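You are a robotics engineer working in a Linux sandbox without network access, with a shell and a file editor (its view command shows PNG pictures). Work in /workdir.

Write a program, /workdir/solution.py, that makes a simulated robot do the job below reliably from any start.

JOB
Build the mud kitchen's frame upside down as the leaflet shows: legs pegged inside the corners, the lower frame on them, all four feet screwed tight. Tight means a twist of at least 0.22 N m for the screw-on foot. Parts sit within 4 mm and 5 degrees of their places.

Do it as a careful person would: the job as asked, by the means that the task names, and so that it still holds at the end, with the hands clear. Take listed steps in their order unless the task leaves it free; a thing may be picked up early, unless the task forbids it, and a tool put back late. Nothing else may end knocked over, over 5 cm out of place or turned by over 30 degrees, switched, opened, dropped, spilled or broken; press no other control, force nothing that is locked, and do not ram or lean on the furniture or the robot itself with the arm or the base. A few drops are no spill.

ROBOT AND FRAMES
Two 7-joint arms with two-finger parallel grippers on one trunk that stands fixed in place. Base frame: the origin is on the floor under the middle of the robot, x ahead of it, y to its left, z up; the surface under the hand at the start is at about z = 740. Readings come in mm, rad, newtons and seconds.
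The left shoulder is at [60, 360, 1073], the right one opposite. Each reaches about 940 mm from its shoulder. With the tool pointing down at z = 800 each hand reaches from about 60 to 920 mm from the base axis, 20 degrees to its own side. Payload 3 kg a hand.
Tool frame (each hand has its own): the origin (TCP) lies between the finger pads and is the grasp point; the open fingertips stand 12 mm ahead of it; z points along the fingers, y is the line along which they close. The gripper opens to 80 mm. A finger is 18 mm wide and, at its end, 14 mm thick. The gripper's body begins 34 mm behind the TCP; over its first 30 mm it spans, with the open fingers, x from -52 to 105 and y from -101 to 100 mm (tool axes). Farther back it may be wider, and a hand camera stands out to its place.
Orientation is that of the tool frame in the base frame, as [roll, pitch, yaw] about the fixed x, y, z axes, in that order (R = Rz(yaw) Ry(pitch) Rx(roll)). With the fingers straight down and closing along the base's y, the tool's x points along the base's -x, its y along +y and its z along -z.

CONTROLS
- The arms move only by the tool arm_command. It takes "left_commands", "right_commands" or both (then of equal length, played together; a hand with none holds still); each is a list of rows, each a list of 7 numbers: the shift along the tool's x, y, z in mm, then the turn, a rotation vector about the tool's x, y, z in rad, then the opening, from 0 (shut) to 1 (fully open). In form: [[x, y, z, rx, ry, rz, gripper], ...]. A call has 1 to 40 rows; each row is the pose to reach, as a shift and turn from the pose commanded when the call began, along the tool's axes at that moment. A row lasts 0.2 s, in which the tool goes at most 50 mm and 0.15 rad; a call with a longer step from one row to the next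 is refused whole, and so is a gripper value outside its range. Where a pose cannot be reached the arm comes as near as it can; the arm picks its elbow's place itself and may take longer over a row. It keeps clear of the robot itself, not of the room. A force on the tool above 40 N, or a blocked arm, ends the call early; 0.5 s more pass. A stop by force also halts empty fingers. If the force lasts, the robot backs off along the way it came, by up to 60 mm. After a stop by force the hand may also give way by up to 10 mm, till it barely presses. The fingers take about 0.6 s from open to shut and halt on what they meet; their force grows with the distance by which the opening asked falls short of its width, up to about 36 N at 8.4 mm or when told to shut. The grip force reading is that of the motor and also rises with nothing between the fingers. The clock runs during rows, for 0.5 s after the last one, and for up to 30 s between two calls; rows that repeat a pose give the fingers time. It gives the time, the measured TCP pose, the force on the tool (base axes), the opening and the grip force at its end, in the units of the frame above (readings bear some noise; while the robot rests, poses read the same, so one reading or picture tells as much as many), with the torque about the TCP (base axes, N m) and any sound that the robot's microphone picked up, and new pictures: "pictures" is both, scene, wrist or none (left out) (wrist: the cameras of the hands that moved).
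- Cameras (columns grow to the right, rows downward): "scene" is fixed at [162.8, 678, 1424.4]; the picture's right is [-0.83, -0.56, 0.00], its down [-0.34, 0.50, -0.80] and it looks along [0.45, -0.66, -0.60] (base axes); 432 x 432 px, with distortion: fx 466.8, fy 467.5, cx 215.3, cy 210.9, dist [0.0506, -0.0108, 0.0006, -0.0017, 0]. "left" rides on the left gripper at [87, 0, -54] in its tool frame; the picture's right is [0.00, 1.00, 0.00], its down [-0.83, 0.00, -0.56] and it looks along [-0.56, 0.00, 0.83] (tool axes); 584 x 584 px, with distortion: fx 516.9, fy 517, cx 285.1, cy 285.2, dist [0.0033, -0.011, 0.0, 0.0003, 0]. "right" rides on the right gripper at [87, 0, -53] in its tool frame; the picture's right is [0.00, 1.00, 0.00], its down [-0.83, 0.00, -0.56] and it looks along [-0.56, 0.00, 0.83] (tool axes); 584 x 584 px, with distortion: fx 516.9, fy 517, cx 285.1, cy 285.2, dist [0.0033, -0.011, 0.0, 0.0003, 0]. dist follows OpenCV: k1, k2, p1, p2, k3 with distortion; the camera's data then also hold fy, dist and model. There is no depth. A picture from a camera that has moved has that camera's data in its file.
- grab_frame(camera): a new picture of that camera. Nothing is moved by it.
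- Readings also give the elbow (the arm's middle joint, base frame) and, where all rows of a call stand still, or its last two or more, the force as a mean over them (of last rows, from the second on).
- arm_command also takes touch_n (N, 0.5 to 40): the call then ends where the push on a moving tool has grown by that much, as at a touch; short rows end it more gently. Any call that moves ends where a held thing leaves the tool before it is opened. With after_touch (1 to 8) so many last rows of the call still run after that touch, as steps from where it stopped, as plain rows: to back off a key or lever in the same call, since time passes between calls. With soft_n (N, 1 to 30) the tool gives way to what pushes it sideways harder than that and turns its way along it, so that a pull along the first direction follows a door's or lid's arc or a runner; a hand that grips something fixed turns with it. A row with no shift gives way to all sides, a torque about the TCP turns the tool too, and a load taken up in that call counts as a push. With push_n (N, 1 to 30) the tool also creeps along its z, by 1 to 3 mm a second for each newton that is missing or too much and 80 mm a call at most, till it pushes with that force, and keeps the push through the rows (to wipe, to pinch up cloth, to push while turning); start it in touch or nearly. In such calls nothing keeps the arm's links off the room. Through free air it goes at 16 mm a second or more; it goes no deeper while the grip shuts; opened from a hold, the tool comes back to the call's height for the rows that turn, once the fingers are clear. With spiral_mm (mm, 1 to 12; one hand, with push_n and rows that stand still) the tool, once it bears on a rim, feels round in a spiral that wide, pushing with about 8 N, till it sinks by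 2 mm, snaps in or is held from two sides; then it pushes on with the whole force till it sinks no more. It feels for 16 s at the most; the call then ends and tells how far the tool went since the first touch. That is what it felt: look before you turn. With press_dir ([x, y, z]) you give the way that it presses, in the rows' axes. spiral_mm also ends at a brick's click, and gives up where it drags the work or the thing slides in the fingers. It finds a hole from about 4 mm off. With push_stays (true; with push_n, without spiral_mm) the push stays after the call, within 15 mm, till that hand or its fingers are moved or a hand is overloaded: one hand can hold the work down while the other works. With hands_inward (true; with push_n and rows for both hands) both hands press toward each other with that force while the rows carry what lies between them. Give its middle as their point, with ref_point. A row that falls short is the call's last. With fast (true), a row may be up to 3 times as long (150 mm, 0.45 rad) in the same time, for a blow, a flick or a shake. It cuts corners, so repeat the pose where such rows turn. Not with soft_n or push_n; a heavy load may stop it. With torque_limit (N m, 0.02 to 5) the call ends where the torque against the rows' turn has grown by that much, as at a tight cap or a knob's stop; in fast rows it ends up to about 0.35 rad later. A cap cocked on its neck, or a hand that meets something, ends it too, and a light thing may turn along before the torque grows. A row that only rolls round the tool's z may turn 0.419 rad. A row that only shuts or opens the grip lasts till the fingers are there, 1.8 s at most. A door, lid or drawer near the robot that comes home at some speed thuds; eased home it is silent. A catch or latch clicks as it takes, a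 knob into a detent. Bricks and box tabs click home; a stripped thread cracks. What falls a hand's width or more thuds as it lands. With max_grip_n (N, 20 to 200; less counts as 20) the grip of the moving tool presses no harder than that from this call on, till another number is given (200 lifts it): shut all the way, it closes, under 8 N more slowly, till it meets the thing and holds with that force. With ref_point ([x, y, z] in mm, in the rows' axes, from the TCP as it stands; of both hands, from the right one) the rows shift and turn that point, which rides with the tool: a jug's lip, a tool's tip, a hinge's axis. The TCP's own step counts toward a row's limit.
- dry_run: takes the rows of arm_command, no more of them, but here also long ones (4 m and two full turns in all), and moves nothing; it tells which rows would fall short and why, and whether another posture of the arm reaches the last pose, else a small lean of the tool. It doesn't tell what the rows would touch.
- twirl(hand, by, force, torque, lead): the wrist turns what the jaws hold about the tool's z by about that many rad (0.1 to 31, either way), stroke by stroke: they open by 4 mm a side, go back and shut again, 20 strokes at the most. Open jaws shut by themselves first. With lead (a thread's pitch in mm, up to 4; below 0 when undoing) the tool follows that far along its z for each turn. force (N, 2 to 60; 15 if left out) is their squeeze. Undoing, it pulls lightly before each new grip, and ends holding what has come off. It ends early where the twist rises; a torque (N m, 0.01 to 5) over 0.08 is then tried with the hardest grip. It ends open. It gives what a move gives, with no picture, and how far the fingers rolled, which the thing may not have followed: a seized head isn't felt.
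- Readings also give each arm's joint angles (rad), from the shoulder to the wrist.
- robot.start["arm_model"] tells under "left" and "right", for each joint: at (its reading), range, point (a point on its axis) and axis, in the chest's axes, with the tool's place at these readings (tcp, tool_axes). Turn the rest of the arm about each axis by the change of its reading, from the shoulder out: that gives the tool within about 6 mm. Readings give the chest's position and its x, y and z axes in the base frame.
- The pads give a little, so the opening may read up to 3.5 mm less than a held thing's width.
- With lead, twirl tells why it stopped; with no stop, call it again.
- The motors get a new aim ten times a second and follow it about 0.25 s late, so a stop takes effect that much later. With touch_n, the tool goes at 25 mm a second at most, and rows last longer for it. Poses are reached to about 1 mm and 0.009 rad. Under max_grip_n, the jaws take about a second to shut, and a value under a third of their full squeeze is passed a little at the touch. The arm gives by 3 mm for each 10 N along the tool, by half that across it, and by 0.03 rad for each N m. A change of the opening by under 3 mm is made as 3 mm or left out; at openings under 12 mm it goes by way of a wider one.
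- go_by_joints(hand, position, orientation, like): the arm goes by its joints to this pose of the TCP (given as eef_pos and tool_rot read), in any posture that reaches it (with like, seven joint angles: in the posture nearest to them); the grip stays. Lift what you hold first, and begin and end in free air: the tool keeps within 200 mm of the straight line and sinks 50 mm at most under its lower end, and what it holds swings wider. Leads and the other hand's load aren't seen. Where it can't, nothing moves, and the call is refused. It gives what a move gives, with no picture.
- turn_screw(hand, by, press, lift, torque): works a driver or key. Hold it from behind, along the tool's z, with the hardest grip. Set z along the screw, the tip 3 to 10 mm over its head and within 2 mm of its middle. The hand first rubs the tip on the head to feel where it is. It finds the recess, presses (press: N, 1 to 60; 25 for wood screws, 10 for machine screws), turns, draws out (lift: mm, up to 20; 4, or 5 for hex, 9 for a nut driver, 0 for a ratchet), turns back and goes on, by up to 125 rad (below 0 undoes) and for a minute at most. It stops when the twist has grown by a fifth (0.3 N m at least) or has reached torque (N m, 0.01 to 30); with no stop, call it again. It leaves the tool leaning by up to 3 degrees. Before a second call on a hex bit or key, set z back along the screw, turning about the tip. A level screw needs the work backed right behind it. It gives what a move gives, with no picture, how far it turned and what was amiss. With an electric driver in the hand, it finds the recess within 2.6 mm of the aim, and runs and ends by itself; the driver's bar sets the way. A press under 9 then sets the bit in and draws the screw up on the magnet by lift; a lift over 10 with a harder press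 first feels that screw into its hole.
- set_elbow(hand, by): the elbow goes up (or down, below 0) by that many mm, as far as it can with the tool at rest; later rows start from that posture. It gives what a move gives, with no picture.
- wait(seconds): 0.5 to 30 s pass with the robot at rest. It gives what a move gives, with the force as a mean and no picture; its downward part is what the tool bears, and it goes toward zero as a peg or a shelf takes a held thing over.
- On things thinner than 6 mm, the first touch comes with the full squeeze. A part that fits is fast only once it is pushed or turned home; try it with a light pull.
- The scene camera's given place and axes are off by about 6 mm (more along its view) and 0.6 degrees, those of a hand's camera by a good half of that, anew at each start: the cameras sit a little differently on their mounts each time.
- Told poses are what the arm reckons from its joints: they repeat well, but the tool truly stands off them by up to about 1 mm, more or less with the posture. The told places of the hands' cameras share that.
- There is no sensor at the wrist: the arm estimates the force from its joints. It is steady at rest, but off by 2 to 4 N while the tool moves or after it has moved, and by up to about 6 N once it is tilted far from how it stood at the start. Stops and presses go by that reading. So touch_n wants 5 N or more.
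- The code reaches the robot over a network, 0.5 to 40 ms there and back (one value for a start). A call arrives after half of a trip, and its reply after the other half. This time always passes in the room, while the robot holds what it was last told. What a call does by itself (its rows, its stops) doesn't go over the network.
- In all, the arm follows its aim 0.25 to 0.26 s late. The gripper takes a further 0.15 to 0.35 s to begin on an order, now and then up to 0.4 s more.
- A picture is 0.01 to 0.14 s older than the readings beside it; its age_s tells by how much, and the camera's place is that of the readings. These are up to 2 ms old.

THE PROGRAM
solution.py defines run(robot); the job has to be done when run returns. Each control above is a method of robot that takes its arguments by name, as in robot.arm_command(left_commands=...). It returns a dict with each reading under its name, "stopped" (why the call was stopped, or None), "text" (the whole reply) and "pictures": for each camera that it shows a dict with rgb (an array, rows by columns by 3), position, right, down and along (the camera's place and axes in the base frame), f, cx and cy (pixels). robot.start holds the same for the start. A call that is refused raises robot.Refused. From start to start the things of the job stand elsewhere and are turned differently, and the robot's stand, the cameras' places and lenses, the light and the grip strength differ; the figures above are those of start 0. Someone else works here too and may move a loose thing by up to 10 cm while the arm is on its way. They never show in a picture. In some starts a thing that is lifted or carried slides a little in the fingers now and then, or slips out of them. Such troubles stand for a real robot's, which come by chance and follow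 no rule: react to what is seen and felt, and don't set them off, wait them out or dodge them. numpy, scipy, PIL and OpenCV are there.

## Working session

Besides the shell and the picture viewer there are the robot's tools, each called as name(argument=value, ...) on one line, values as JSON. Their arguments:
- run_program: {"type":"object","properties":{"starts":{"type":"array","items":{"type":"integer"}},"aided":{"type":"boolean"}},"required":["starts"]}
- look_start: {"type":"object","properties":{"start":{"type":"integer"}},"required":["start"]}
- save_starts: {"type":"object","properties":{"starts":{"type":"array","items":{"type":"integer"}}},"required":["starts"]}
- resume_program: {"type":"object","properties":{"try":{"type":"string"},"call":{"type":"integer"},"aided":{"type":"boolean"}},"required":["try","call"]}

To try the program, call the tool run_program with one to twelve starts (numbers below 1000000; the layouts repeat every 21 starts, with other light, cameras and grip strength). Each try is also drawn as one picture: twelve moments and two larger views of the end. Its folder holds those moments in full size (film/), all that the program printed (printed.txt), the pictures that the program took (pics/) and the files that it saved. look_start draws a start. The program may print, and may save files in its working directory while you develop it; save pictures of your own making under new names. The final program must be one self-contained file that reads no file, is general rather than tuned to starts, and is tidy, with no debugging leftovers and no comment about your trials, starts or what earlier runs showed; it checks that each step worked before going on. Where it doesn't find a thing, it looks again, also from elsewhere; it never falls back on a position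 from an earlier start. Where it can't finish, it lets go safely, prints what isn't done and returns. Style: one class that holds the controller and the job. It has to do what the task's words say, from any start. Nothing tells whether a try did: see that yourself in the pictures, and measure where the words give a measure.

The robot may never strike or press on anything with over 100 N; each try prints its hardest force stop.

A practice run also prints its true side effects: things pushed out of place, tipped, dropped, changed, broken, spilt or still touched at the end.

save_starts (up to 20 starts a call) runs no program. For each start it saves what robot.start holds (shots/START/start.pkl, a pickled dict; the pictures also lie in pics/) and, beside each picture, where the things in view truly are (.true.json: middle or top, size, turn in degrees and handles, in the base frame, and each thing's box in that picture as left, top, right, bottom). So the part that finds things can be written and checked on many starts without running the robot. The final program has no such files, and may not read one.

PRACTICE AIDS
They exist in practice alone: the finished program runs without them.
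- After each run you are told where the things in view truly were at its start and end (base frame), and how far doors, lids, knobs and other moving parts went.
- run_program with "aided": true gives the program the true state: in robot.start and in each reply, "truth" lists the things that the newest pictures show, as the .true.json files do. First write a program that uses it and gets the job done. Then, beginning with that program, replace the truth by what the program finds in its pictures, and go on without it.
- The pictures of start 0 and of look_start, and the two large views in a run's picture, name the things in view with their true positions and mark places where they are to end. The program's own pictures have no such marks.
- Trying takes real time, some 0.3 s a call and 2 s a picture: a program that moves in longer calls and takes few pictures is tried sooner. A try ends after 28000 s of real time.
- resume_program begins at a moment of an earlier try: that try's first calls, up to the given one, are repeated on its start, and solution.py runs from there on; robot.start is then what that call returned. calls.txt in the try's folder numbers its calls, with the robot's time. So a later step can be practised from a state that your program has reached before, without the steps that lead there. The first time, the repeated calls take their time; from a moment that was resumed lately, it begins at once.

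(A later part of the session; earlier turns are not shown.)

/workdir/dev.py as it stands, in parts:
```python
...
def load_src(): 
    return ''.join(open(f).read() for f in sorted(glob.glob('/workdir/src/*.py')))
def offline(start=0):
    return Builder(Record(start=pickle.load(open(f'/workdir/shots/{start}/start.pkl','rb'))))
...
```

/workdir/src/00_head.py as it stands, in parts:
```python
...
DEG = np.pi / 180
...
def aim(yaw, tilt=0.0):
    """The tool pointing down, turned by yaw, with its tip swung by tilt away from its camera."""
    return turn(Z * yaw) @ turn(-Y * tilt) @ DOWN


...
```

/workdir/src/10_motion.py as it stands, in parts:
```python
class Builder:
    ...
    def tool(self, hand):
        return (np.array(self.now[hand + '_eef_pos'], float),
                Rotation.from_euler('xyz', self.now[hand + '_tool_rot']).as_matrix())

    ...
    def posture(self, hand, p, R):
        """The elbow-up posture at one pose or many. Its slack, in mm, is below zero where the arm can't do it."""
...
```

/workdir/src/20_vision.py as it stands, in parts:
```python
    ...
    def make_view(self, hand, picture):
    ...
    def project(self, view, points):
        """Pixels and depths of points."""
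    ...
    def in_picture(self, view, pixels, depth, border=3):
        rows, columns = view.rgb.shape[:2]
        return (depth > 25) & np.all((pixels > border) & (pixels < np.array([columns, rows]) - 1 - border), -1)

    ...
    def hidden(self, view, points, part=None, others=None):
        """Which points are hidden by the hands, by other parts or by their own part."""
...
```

run_program(starts=[7,18,2], aided=true)

```text
start 7: the program ran to its end; ended at 21 s after 15 calls; force stops 0; side effects: none; picture: runs/018_start7/film.png
truly, at the start (base frame, mm): upturned top frame middle [615.0, 69.0, 773.0], turned 11.0 degrees; pine leg middle [568.0, 313.0, 839.0], turned -43.0 degrees; red locking peg middle [393.0, 309.0, 751.0], turned -17.0 degrees; pine leg middle [747.0, -135.0, 839.0], turned -1.0 degrees; red locking peg middle [550.0, -214.0, 751.0], turned -19.0 degrees; pine leg middle [611.0, -162.0, 839.0], turned -148.0 degrees; red locking peg middle [437.0, -254.0, 751.0], turned 11.0 degrees; pine leg middle [655.0, 292.0, 839.0], turned 3.0 degrees; red locking peg middle [441.0, 294.0, 751.0], turned -21.0 degrees; long lower rail middle [608.0, 566.0, 749.0], turned 1.0 degrees; short lower rail middle [516.0, 449.0, 749.0], turned 0.0 degrees; long lower rail middle [580.0, -485.0, 749.0], turned 29.0 degrees; short lower rail middle [588.0, -343.0, 749.0], turned 9.0 degrees; screw-on foot middle [788.0, 309.0, 750.0], turned 62.0 degrees; screw-on foot middle [851.0, -178.0, 750.0], turned 90.0 degrees; screw-on foot middle [459.0, -142.0, 750.0], turned 77.0 degrees
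truly, at the end (base frame, mm): upturned top frame middle [621.0, -1.0, 777.0], turned 91.0 degrees; pine leg middle [568.0, 313.0, 839.0], turned -43.0 degrees; red locking peg middle [393.0, 309.0, 751.0], turned -17.0 degrees; pine leg middle [757.0, -132.0, 839.0], turned 1.0 degrees; red locking peg middle [552.0, -214.0, 749.0], turned -153.0 degrees; pine leg middle [741.0, -202.0, 839.0], turned -133.0 degrees; red locking peg middle [437.0, -254.0, 751.0], turned 11.0 degrees; pine leg middle [655.0, 292.0, 839.0], turned 3.0 degrees; red locking peg middle [441.0, 294.0, 751.0], turned -21.0 degrees; long lower rail middle [608.0, 566.0, 749.0], turned 1.0 degrees; short lower rail middle [516.0, 449.0, 749.0], turned 0.0 degrees; long lower rail middle [580.0, -485.0, 749.0], turned 29.0 degrees; short lower rail middle [588.0, -343.0, 749.0], turned 9.0 degrees; screw-on foot middle [788.0, 309.0, 750.0], turned 62.0 degrees; screw-on foot middle [851.0, -178.0, 750.0], turned 90.0 degrees; screw-on foot middle [459.0, -142.0, 750.0], turned 77.0 degrees
   #1 2s arm_c r n6 p[399.5, -479.9, 1099.5] F[-0.6, 1.1, -0.5] T[0.08, 0.02, -0.12] w79.9   
   #2 4s arm_c l n11 p[615.0, 69.1, 859.9] F[-1.0, -0.6, 1.9] T[0.2, -0.07, 0.06] w50.0   
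   #3 8s arm_c l n5 p[615.1, 68.3, 792.3] F[-0.3, 0.3, 2.2] T[0.1, 0.03, -0.06] w50.0 {'touch_n': 15}  
   #4 9s arm_c l n1 p[615.1, 68.4, 792.4] F[0.1, 0.5, 2.5] T[0.12, 0.0, -0.29] w15.9   
   #5 10s arm_c l n4 p[614.6, 68.7, 826.7] F[0.6, 0.4, -10.8] T[-0.06, 0.07, -0.27] w15.9   
   #6 12s wait r n0 p[400.3, -479.8, 1099.8] F[-0.3, 1.0, 1.2] T[0.04, -0.11, -0.07] w79.9 {'seconds': 1}  
[([614.0, 70.0, 808.0], 11.0, 0)]
   #8 14s arm_c l n6 p[620.6, -0.1, 827.3] F[0.0, -0.1, -11.4] T[0.06, -0.01, -0.06] w15.9   
[([620.0, 0.0, 808.0], 50.0, 0)]
   #10 16s arm_c l n6 p[619.8, 0.3, 826.5] F[-0.2, -0.1, -10.7] T[0.09, -0.17, -0.05] w15.9   
[([619.0, 0.0, 807.0], 90.0, 0)]
   #12 17s arm_c l n4 p[621.8, -0.3, 796.3] F[0.4, 4.1, -1.6] T[-0.63, 0.06, -0.13] w15.9   
   #13 19s arm_c l n1 p[621.9, -0.5, 796.7] F[-0.5, 1.0, 0.2] T[-0.11, -0.08, -0.02] w50.0   
   #14 20s arm_c l n4 p[619.8, -4.2, 942.2] F[0.1, 0.1, 0.6] T[0.11, -0.19, -0.06] w50.0   
24.02664589881897 Wed Dec 30 01:16:00 2026
[]

start 18: the program ran to its end; ended at 19 s after 15 calls; force stops 0; side effects: none; picture: runs/018_start18/film.png
truly, at the start (base frame, mm): upturned top frame middle [646.0, -115.0, 773.0], turned 177.0 degrees; pine leg middle [625.0, 225.0, 839.0], turned -84.0 degrees; red locking peg middle [470.0, 214.0, 751.0], turned -51.0 degrees; pine leg middle [620.0, -335.0, 839.0], turned -133.0 degrees; red locking peg middle [451.0, -326.0, 751.0], turned -8.0 degrees; pine leg middle [850.0, -289.0, 839.0], turned 129.0 degrees; red locking peg middle [541.0, -306.0, 751.0], turned -3.0 degrees; pine leg middle [714.0, 107.0, 839.0], turned 76.0 degrees; red locking peg middle [540.0, 127.0, 751.0], turned -21.0 degrees; long lower rail middle [784.0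, 232.0, 749.0], turned 95.0 degrees; short lower rail middle [608.0, 361.0, 749.0], turned 88.0 degrees; long lower rail middle [766.0, -600.0, 749.0], turned -168.0 degrees; short lower rail middle [682.0, -480.0, 749.0], turned 19.0 degrees; screw-on foot middle [476.0, 409.0, 750.0], turned -130.0 degrees; screw-on foot middle [817.0, -356.0, 750.0], turned -65.0 degrees; screw-on foot middle [735.0, -312.0, 750.0], turned -115.0 degrees
truly, at the end (base frame, mm): upturned top frame middle [618.0, 0.0, 773.0], turned 90.0 degrees; pine leg middle [644.0, 240.0, 839.0], turned -60.0 degrees; red locking peg middle [470.0, 214.0, 751.0], turned -51.0 degrees; pine leg middle [620.0, -335.0, 839.0], turned -133.0 degrees; red locking peg middle [451.0, -326.0, 751.0], turned -8.0 degrees; pine leg middle [850.0, -289.0, 839.0], turned 129.0 degrees; red locking peg middle [541.0, -306.0, 751.0], turned -3.0 degrees; pine leg middle [754.0, 97.0, 839.0], turned 91.0 degrees; red locking peg middle [602.0, 238.0, 751.0], turned 59.0 degrees; long lower rail middle [784.0, 232.0, 749.0], turned 95.0 degrees; short lower rail middle [609.0, 361.0, 749.0], turned 89.0 degrees; long lower rail middle [766.0, -600.0, 749.0], turned -168.0 degrees; short lower rail middle [682.0, -480.0, 749.0], turned 19.0 degrees; screw-on foot middle [476.0, 409.0, 750.0], turned -130.0 degrees; screw-on foot middle [817.0, -356.0, 750.0], turned -65.0 degrees; screw-on foot middle [735.0, -312.0, 750.0], turned -115.0 degrees
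   #1 1s arm_c r n3 p[400.0, -480.1, 1099.8] F[-0.3, 0.5, -1.0] T[0.02, -0.02, 0.0] w79.9   
   #2 4s arm_c l n12 p[646.8, -114.5, 861.2] F[-2.2, 0.0, 0.8] T[0.21, -0.19, -0.2] w50.0   
   #3 7s arm_c l n5 p[645.8, -115.4, 790.9] F[-1.8, -1.5, -0.1] T[0.14, -0.06, 0.09] w50.0 {'touch_n': 15}  
   #4 8s arm_c l n1 p[645.6, -115.4, 791.1] F[0.5, -3.2, -0.7] T[0.29, 0.34, 0.07] w16.0   
   #5 9s arm_c l n1 p[645.6, -115.4, 791.1] F[-0.1, -2.8, -0.6] T[0.1, 0.07, 0.07] w16.0   
   #6 11s wait r n0 p[400.2, -480.1, 1099.8] F[-1.2, 0.6, -0.8] T[-0.09, -0.02, 0.06] w79.9 {'seconds': 1}  
[([646.0, -115.0, 773.0], 177.0, 0)]
   #8 13s arm_c l n8 p[620.0, 0.1, 788.6] F[-0.6, -1.8, -4.6] T[0.4, -0.08, -0.19] w16.0   
[([618.0, -2.0, 774.0], 134.0, 0)]
   #10 15s arm_c l n6 p[620.3, -0.3, 792.1] F[-1.7, -0.6, -5.7] T[0.13, -0.18, 0.04] w16.0   
[([618.0, 0.0, 777.0], 90.0, 0)]
   #12 16s arm_c l n1 p[620.3, -0.1, 791.9] F[-1.5, -0.9, -5.7] T[0.16, -0.18, 0.0] w16.0   
   #13 18s arm_c l n1 p[620.3, -0.1, 792.6] F[-0.2, -2.0, 2.7] T[0.23, 0.02, 0.06] w50.0   
   #14 19s arm_c l n4 p[619.6, -0.1, 945.8] F[-1.0, -0.8, 1.2] T[0.18, -0.05, -0.09] w50.0   
21.575336933135986 Wed Dec 30 01:16:05 2026
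[]

start 2: the program ran to its end; ended at 23 s after 15 calls; force stops 0; side effects: none; picture: runs/018_start2/film.png
truly, at the start (base frame, mm): upturned top frame middle [630.0, 76.0, 773.0], turned 171.0 degrees; pine leg middle [655.0, 365.0, 839.0], turned -15.0 degrees; red locking peg middle [459.0, 305.0, 751.0], turned -17.0 degrees; pine leg middle [462.0, -109.0, 839.0], turned 154.0 degrees; red locking peg middle [449.0, -258.0, 751.0], turned -10.0 degrees; pine leg middle [520.0, -136.0, 839.0], turned 134.0 degrees; red locking peg middle [607.0, -245.0, 751.0], turned -40.0 degrees; pine leg middle [781.0, 315.0, 839.0], turned -150.0 degrees; red locking peg middle [526.0, 310.0, 751.0], turned -8.0 degrees; long lower rail middle [671.0, 522.0, 749.0], turned 6.0 degrees; short lower rail middle [544.0, 437.0, 749.0], turned 8.0 degrees; long lower rail middle [643.0, -479.0, 749.0], turned -27.0 degrees; short lower rail middle [594.0, -344.0, 749.0], turned -6.0 degrees; screw-on foot middle [600.0, 282.0, 750.0], turned -153.0 degrees; screw-on foot middle [610.0, -158.0, 750.0], turned 178.0 degrees; screw-on foot middle [800.0, -115.0, 750.0], turned 101.0 degrees
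truly, at the end (base frame, mm): upturned top frame middle [622.0, -4.0, 785.0], turned 89.0 degrees; pine leg middle [655.0, 365.0, 839.0], turned -15.0 degrees; red locking peg middle [459.0, 305.0, 751.0], turned -17.0 degrees; pine leg middle [454.0, -105.0, 839.0], turned 157.0 degrees; red locking peg middle [449.0, -258.0, 751.0], turned -10.0 degrees; pine leg middle [484.0, -125.0, 839.0], turned 180.0 degrees; red locking peg middle [607.0, -245.0, 751.0], turned -40.0 degrees; pine leg middle [781.0, 315.0, 839.0], turned -150.0 degrees; red locking peg middle [526.0, 310.0, 751.0], turned -8.0 degrees; long lower rail middle [671.0, 522.0, 749.0], turned 6.0 degrees; short lower rail middle [544.0, 437.0, 749.0], turned 8.0 degrees; long lower rail middle [643.0, -479.0, 749.0], turned -27.0 degrees; short lower rail middle [594.0, -344.0, 749.0], turned -6.0 degrees; screw-on foot middle [600.0, 282.0, 750.0], turned -153.0 degrees; screw-on foot middle [800.0, -115.0, 750.0], turned 101.0 degrees; screw-on foot middle [722.0, 404.0, 750.0], turned -168.0 degrees
   #1 2s arm_c r n7 p[400.1, -480.6, 1099.5] F[0.0, -0.2, 0.8] T[0.05, -0.08, 0.11] w80.0   
   #2 5s arm_c l n11 p[629.7, 76.5, 860.0] F[-0.2, 0.1, -1.4] T[-0.01, -0.02, 0.05] w49.9   
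   #3 8s arm_c l n5 p[630.6, 75.6, 792.2] F[1.0, 1.4, 0.2] T[-0.04, 0.1, 0.2] w49.9 {'touch_n': 15}  
   #4 10s arm_c l n1 p[630.7, 75.6, 792.1] F[1.1, 1.6, 0.3] T[-0.34, 0.19, -0.02] w16.1   
   #5 11s arm_c l n4 p[630.1, 76.2, 826.1] F[1.0, -1.1, -13.9] T[0.29, 0.14, 0.01] w16.1   
   #6 13s wait r n0 p[400.7, -480.0, 1099.6] F[-0.2, -0.7, 0.7] T[-0.01, -0.3, 0.06] w80.0 {'seconds': 1}  
[([630.0, 76.0, 807.0], 171.0, 0)]
   #8 15s arm_c l n6 p[620.2, -0.1, 826.8] F[0.8, -0.1, -11.9] T[0.07, 0.09, 0.06] w16.1   
[([621.0, 0.0, 808.0], 131.0, 0)]
   #10 17s arm_c l n6 p[619.8, -0.2, 828.0] F[-1.4, 0.5, -14.3] T[0.05, -0.04, 0.18] w16.1   
[([620.0, -1.0, 809.0], 90.0, 0)]
   #12 18s arm_c l n4 p[621.3, -1.1, 803.9] F[-3.1, 4.7, 10.0] T[-0.67, 0.45, -0.11] w16.4   
   #13 22s arm_c l n1 p[621.2, -1.0, 803.5] F[0.5, -0.3, -1.4] T[0.08, 0.12, 0.15] w49.9   {'left hand out of reach, approached as far as ': "row 1 (row 1: the arm can't take that pose from this posture; short by 0.0 mm and 0.052 rad)"}
   #14 23s arm_c l n4 p[619.1, 0.0, 942.5] F[0.8, 0.2, -2.5] T[0.06, 0.02, 0.08] w49.9   
25.626481294631958 Wed Dec 30 01:16:08 2026
[]
```

```bash
cd /workdir; for r in $(ls -d runs/*|tail -3); do echo $r; tail -2 $r/printed.txt | cut -c1-250; done
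```

```text
runs/018_start18
21.575336933135986 Wed Dec 30 01:16:05 2026
[]
runs/018_start2
25.626481294631958 Wed Dec 30 01:16:08 2026
[]
runs/018_start7
24.02664589881897 Wed Dec 30 01:16:00 2026
[]
```

```bash
cd /workdir && python3 - <<'E'
import cv2,numpy as np
ims=[cv2.resize(cv2.imread(f'shots/{s}/pics/'+[f for f in sorted(__import__('os').listdir(f'shots/{s}/pics')) if f.endswith('scene.png')][0]),(300,300),interpolation=cv2.INTER_AREA) for s in range(1,19)]
cv2.imwrite('tmp/a.png',np.vstack([np.hstack(ims[i:i+6]) for i in range(0,18,6)]))
E
grep -l leaflet shots/*/pics/*.true.json | head
```

```text
(no output)
```

View /workdir/tmp/a.png

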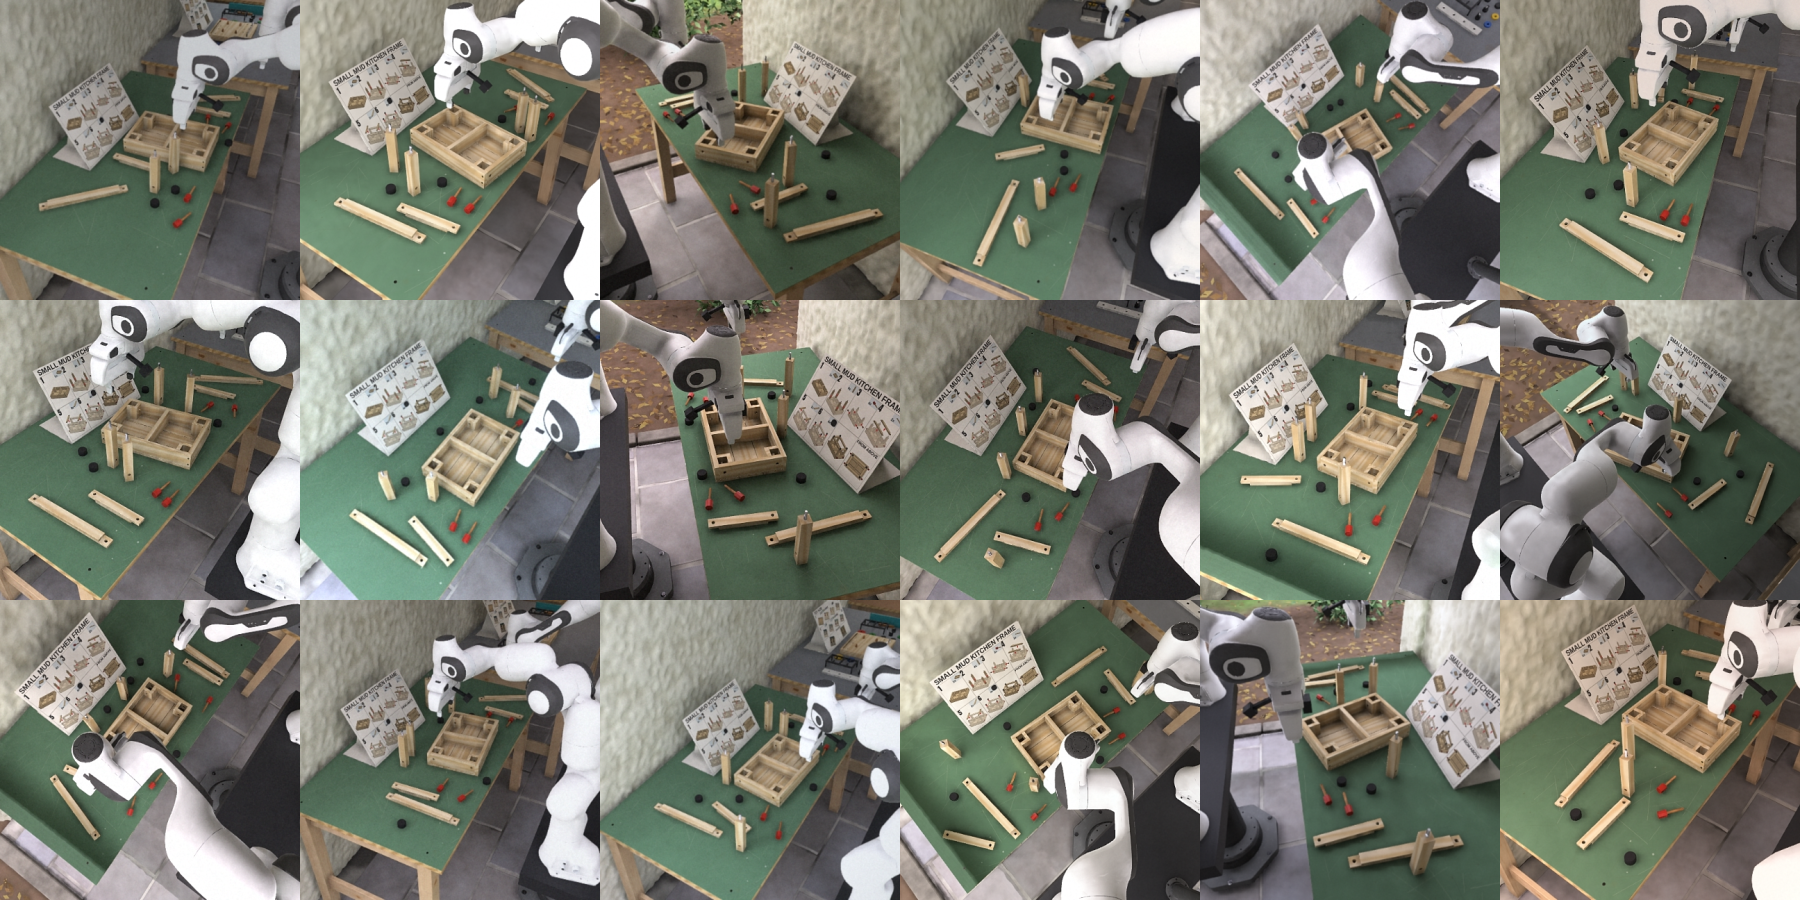

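```bash
cd /workdir && python3 - <<'E'
import cv2,numpy as np,glob
ims=[cv2.resize(cv2.imread(glob.glob(f'shots/{s}/pics/*scene.png')[0]),(600,600),interpolation=cv2.INTER_CUBIC) for s in (5,13,16)]
cv2.imwrite('tmp/a.png',np.hstack(ims))
E
```

```text
(no output)
```

View /workdir/tmp/a.png

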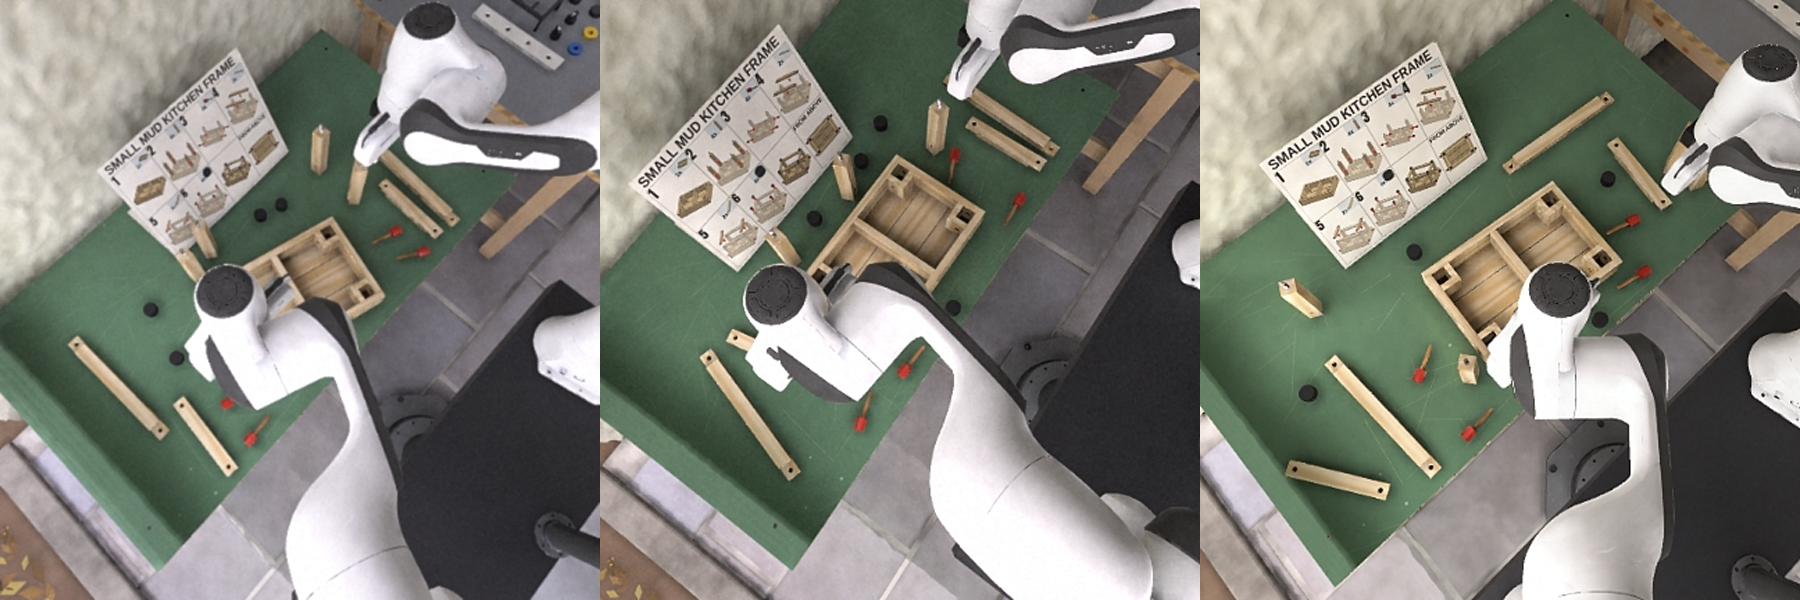

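```bash
cd /workdir && cat > tmp/t9.py <<'E'
exec(open('dev.py').read()); exec(load_src()); exec(open('devtail.py').read())
J=offline(0); J.parts=[]
SURVEY = [(560, 40, -40, -20), (820, 60, -15, 0), (650, 150, -95, -5), (860, 330, -25, -10), (800, 560, 20, -10),(540, 600, 60, -20), (620, 400, 110, -5), (520, 300, 10, -30)]
xs,ys=np.meshgrid(np.arange(1100,340,-50),np.arange(800,-810,-50),indexing='ij'); cnt=np.zeros((2,)+xs.shape,int)
for h,s in(('left',1),('right',-1)):
    v=J.make_view(h,J.now['pictures'][h]); p,R=J.tool(h); cp,cR=(v.told_p-p)@R,R.T@v.told_R
    for x,y,yaw,tilt in SURVEY:
        T=aim(s*yaw*DEG,tilt*DEG); al=T@cR[:,2]; c=np.array([x,s*y,740.]); c=c-al*(490/-al[2]); P=c-T@cp
        q=J.posture(h,P,T); print(h,P.round(),q.slack.round(),q.twist.round(2))
        v.told_p,v.told_R=c,T@cR; v.hands={h:(P,T,80)}
        for k,z in enumerate((740,910)):
            pts=np.c_[xs.ravel(),ys.ravel(),np.full(xs.size,z)]; ok=J.in_picture(v,*J.project(v,pts))&~J.hidden(v,pts); cnt[k]+=ok.reshape(xs.shape)
for k in(0,1):
    for x,r in zip(xs[:,0],cnt[k]): print('%4d'%x,''.join('%x'%min(c,15) for c in r))
E
python3 tmp/t9.py
```

```text
left [ 514.   80. 1150.] 110.0 0.14
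left [ 583.  124. 1176.] 136.0 -0.16
left [ 668.  341. 1169.] 111.0 1.61
left [ 730.  392. 1162.] 24.0 0.5
left [ 664.  512. 1162.] 62.0 -0.1
left [ 509.  548. 1150.] 164.0 -0.62
left [ 685.  219. 1169.] -52.0 -2.13
left [ 532.  303. 1140.] 136.0 -0.29
right [ 513.  -81. 1151.] 110.0 -0.14
right [ 581. -125. 1177.] 137.0 0.16
right [ 668. -343. 1170.] 110.0 -1.62
right [ 729. -393. 1163.] 24.0 -0.5
right [ 663. -511. 1163.] 62.0 0.1
right [ 508. -547. 1151.] 164.0 0.62
right [ 685. -218. 1170.] -53.0 2.13
right [ 531. -303. 1141.] 136.0 0.29
1100 111112221223333444333322122211111
1050 111112221223333343333332122211111
1000 111122222333333324333333222211111
 950 111122222333444465443333222221111
 900 111123334765444666444567433332111
 850 221233335676666686666676533432122
 800 222244436787977777779777634442222
 750 223444556779977667779877555443322
 700 333334556788987666789988655433333
 650 3333334568a8997767798998654333333
 600 233334445787887767788786544433332
 550 233334434656678767877656434433322
 500 223323334655667646766556433323322
 450 222223334446665545566544433322222
 400 222223333344655545555444333222222
 350 222222332333144454432233233222222
1100 000000001100112222211001100000000
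1050 000000101111222222222111101000000
1000 000011101111232222232111101111000
 950 011111211111232222232111112111110
 900 011111221121212222212111122111110
 850 001111222134422222224422222111100
 800 001112234344434344434434432211100
 750 011112234444434565444434432211110
 700 003324334445454666444544434423300
 650 002333345545446666644545543333200
 600 011333335444565666565444533333110
 550 111233234334554665455433432331111
 500 111122233334433464334433332221111
 450 001122231222332323233222232221100
 400 001112221111121222221111122211100
 350 000012111111001121100111101210000
```

```bash
cd /workdir; ls; wc -l src/*.py *.py; cat src/00_head.py
```

```text
base.py
dev.py
devtail.py
ex1.py
ex10.py
ex11.py
ex12.py
ex2.py
ex3.py
ex4.py
ex5.py
ex6.py
ex7.py
ex8.py
ex9.py
exlib.py
layouts.py
mont.py
pics
runs
s0.py
shots
show.py
solution.py
src
start0
tmp
  179 src/00_head.py
  181 src/10_motion.py
  180 src/20_vision.py
   35 base.py
   26 dev.py
   43 devtail.py
   21 ex1.py
    9 ex10.py
   25 ex11.py
   15 ex12.py
   28 ex2.py
   56 ex3.py
   23 ex4.py
   15 ex5.py
   15 ex6.py
   19 ex7.py
   13 ex8.py
   17 ex9.py
  110 exlib.py
    7 layouts.py
   12 mont.py
    2 s0.py
    9 show.py
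  710 solution.py
 1750 total
"""Builds the mud kitchen's frame upside down: legs, pegs, long rails, short rails, feet.

Lengths are in mm and angles in rad. A pose is a place p and a rotation matrix R in the base frame.
Parts are found in the hand cameras' pictures by colour, and measured by fitting their edges.
"""
import itertools
from types import SimpleNamespace as Record

import cv2
import numpy as np
from scipy import ndimage
from scipy.spatial.transform import Rotation

HANDS = ('left', 'right')
X, Y, Z = np.eye(3)
DOWN = np.diag([-1.0, 1.0, -1.0])
DEG = np.pi / 180

TABLE = 740.0
FRAME_TOP, FRAME_FLOOR = 66.0, 10.0
SOCKET_X, SOCKET_Y = 148.5, 88.5
LEG_WOOD, LEG_TIP, LEG_HOLE = 170.0, 199.0, 30.0
PEG_HEAD, PEG_SHAFT = 27.3, 56.0
FOOT_HEIGHT = 20.3
RAIL_HALF = {'long rail': SOCKET_X + 15, 'short rail': SOCKET_Y + 15}

UPPER_ARM, FOREARM, FOREARM_BEND, WRIST_OFFSET, HAND_LENGTH = 326.6, 392.8, 0.2116, 88.0, 207.0


def turn(vector):
    return Rotation.from_rotvec(vector).as_matrix()


def turn_of(R):
    return Rotation.from_matrix(R).as_rotvec()


def unit(v):
    return v / np.maximum(np.linalg.norm(v, axis=-1, keepdims=True), 1e-9)


def wrap(angle, period=2 * np.pi):
    return (angle + period / 2) % period - period / 2


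def heading(v):
    return np.arctan2(v[1], v[0])


def aim(yaw, tilt=0.0):
    """The tool pointing down, turned by yaw, with its tip swung by tilt away from its camera."""
    return turn(Z * yaw) @ turn(-Y * tilt) @ DOWN


def prism(outline, low, high, axis=2, smooth=False):
    """A convex solid: a counter-clockwise outline drawn out along an axis."""
    outline = np.asarray(outline, float)
    count = len(outline)
    corners = np.vstack([np.c_[outline, np.full(count, end)] for end in (low, high)])
    along = np.roll(outline, -1, 0) - outline
    normals = np.vstack([unit(np.c_[along[:, 1], -along[:, 0], np.zeros(count)]), -Z, Z])
    corners, normals = np.roll(corners, axis + 1, 1), np.roll(normals, axis + 1, 1)
    return Record(corners=corners, normals=normals, offsets=(corners @ normals.T).max(0), smooth=smooth)


def box(xs, ys, zs):
    (x0, x1), (y0, y1) = sorted(xs), sorted(ys)
    return prism([(x0, y0), (x1, y0), (x1, y1), (x0, y1)], *sorted(zs))


def rod(radius, low, high, axis=2, sides=16):
    angles = (np.arange(sides) + 0.5) * 2 * np.pi / sides
    outline = np.c_[np.cos(angles), np.sin(angles)] * radius / (np.cos(np.pi / sides) if sides < 16 else 0.99)
    return prism(outline, low, high, axis, smooth=sides >= 16)


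def depth_in(solids, points):
    """How deep each point lies in the solids; below zero outside them."""
    return np.max([(s.offsets - points @ s.normals.T).min(-1) for s in solids], 0)


def blocks_of(solids):
    """The solids' bounding blocks. A block is 5 rows: its three axes, its middle and its half sizes."""
    bounds = [(s.corners.min(0), s.corners.max(0)) for s in solids]
    return np.array([np.vstack([np.eye(3), (low + high) / 2, (high - low) / 2]) for low, high in bounds])


def blocks_at(blocks, p, R):
    """The blocks carried to one pose or to many."""
    moved = blocks[:, :4] @ np.swapaxes(R, -1, -2)[..., None, :, :]
    moved[..., 3, :] += p[..., None, :]
    return np.concatenate([moved, np.broadcast_to(blocks[:, 4:], moved[..., :1, :].shape)], -2)


def gaps(moving, fixed, far=60.0):
    """For each set of moving blocks, how near it comes to the fixed ones; below zero if they overlap."""
    offset = fixed[:, 3] - moving[:, :, None, 3]
    spans = [(np.abs(b[..., :3, :]) * b[..., 4, :, None]).sum(-2) for b in (moving, fixed)]
    i, j, k = np.nonzero((np.abs(offset) - spans[0][:, :, None] - spans[1]).max(-1) < far)
    a, b = moving[i, j], fixed[k]
    crossed = np.cross(a[:, :3, None], b[:, None, :3]).reshape(-1, 9, 3)
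    axes = np.concatenate([a[:, :3], b[:, :3], unit(crossed)], 1)
    extent = sum((np.abs(axes @ c[:, :3].transpose(0, 2, 1)) * c[:, None, 4]).sum(2) for c in (a, b))
    apart = np.abs((axes * offset[i, j, k][:, None]).sum(2)) - extent
    apart[np.linalg.norm(axes, axis=2) < 0.5] = -np.inf
    result = np.full(len(moving), far)
    np.minimum.at(result, i, apart.max(1))
    return result


def shape(solids, holes=(), step=5.0):
    """The solids with sample points on their outer edges and on the rims of their holes."""
    samples = []
    for solid in solids:
        count = len(solid.corners) // 2
        for i in range(count):
            j = (i + 1) % count
            edges = [(i, j, i, count), (count + i, count + j, i, count + 1)]
            if not solid.smooth:
                edges.append((j, count + j, i, j))
            for a, b, first, second in edges:
                a, b = solid.corners[a], solid.corners[b]
                pieces = max(2, round(np.linalg.norm(b - a) / step))
                for t in (np.arange(pieces) + 0.5) / pieces:
                    samples.append([a + t * (b - a), unit(b - a), solid.normals[first], solid.normals[second]])
    samples = np.array(samples)
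    points, _, first, second = samples.transpose(1, 0, 2)
    covered = [depth_in(solids, points + 0.4 * first * a + 0.4 * second * b) > 0 for a, b in ((1, -1), (-1, 1))]
    samples = list(samples[~np.any(covered, 0)])
    for centre, normal, radius in holes:
        across = np.roll(normal, 1)
        for angle in np.arange(12) * np.pi / 6:
            spoke = turn(normal * angle) @ across
            samples.append([centre + radius * spoke, np.cross(normal, spoke), normal, normal])
    return Record(solids=solids, holes=holes, samples=np.array(samples), blocks=blocks_of(solids),
                  corners=np.vstack([s.corners for s in solids]))


def part_shapes():
    signs = list(itertools.product((1, -1), repeat=2))
    walls = (FRAME_FLOOR, FRAME_TOP)
    frame = [box((-180, 180), (-120, 120), (0, FRAME_FLOOR)), box((-8, 8), (-104, 104), walls)]
    for s in (1, -1):
        frame += [box((-180, 180), (104 * s, 120 * s), walls), box((164 * s, 180 * s), (-104, 104), walls)]
    for s, t in signs:
        frame += [box((119 * s, 164 * s), (59 * t, 73 * t), walls), box((119 * s, 133 * s), (73 * t, 104 * t), walls)]
    peg_holes = [(np.array([180 * s, SOCKET_Y * t, FRAME_FLOOR + LEG_HOLE]), X * s, 4.8) for s, t in signs]
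    shapes = {
        'frame': shape(frame, peg_holes, step=8.0),
        'leg': shape([box((-15, 15), (-15, 15), (0, LEG_WOOD)), rod(4, LEG_WOOD, LEG_TIP)],
                     [(np.array([15 * s, 0, LEG_HOLE]), X * s, 4.8) for s in (1, -1)], step=4.0),
        'peg': shape([rod(10.8, -PEG_HEAD, 0, axis=0, sides=8), rod(4, 0, PEG_SHAFT - 4, axis=0),
                      rod(2, PEG_SHAFT - 0.5, PEG_SHAFT, axis=0)], step=2.5),
        'foot': shape([rod(16.9, 0, 17, sides=24), rod(15, 17, FOOT_HEIGHT, sides=24)]),
    }
    for kind, tongue in (('long rail', (-9, 0)), ('short rail', (0, 9))):
        half = RAIL_HALF[kind]
        solids = [box((31 - half, half - 31), (-15, 15), (-9, 9))]
        solids += [box((s * (half - 31), s * half), (-15, 15), tongue) for s in (1, -1)]
        holes = [(np.array([s * (half - 15), 0, z]), Z * t, 4.8) for s in (1, -1) for z, t in zip(tongue, (-1, 1))]
        shapes[kind] = shape(solids, holes, step=4.0)
    return shapes


def hand_solids(opening):
    """The two fingers and then the rest of the hand, in the tool frame."""
    half = opening / 2
    solids = [box((-9.5, 9.5), (s * half, s * (half + 15)), (-10, 12)) for s in (1, -1)]
    solids += [box((-11, 11), (s * half, s * (half + 27)), (-34, -10)) for s in (1, -1)]
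    return solids + [box((-24, 24), (-101, 101), (-100, -34)), box((-53, -24), (-21, 21), (-85, -41)),
                     box((24, 100), (-17, 17), (-100, -47)), box((100, 113), (-17, 17), (-85, -53)),
                     box((-48, 48), (-92, 92), (-140, -100)), box((-50, 50), (-50, 50), (-300, -140))]


SHAPES = part_shapes()
WRIST_BLOCKS = blocks_of([box((-50, 90), (-54, 54), (-54, 54))])
FOREARM_BLOCKS = blocks_of([box((-130, 50), (30, 134), (-52, 52)), box((-270, -130), (-30, 115), (-56, 56)),
                            box((-440, -220), (-85, 85), (-60, 130))])
```

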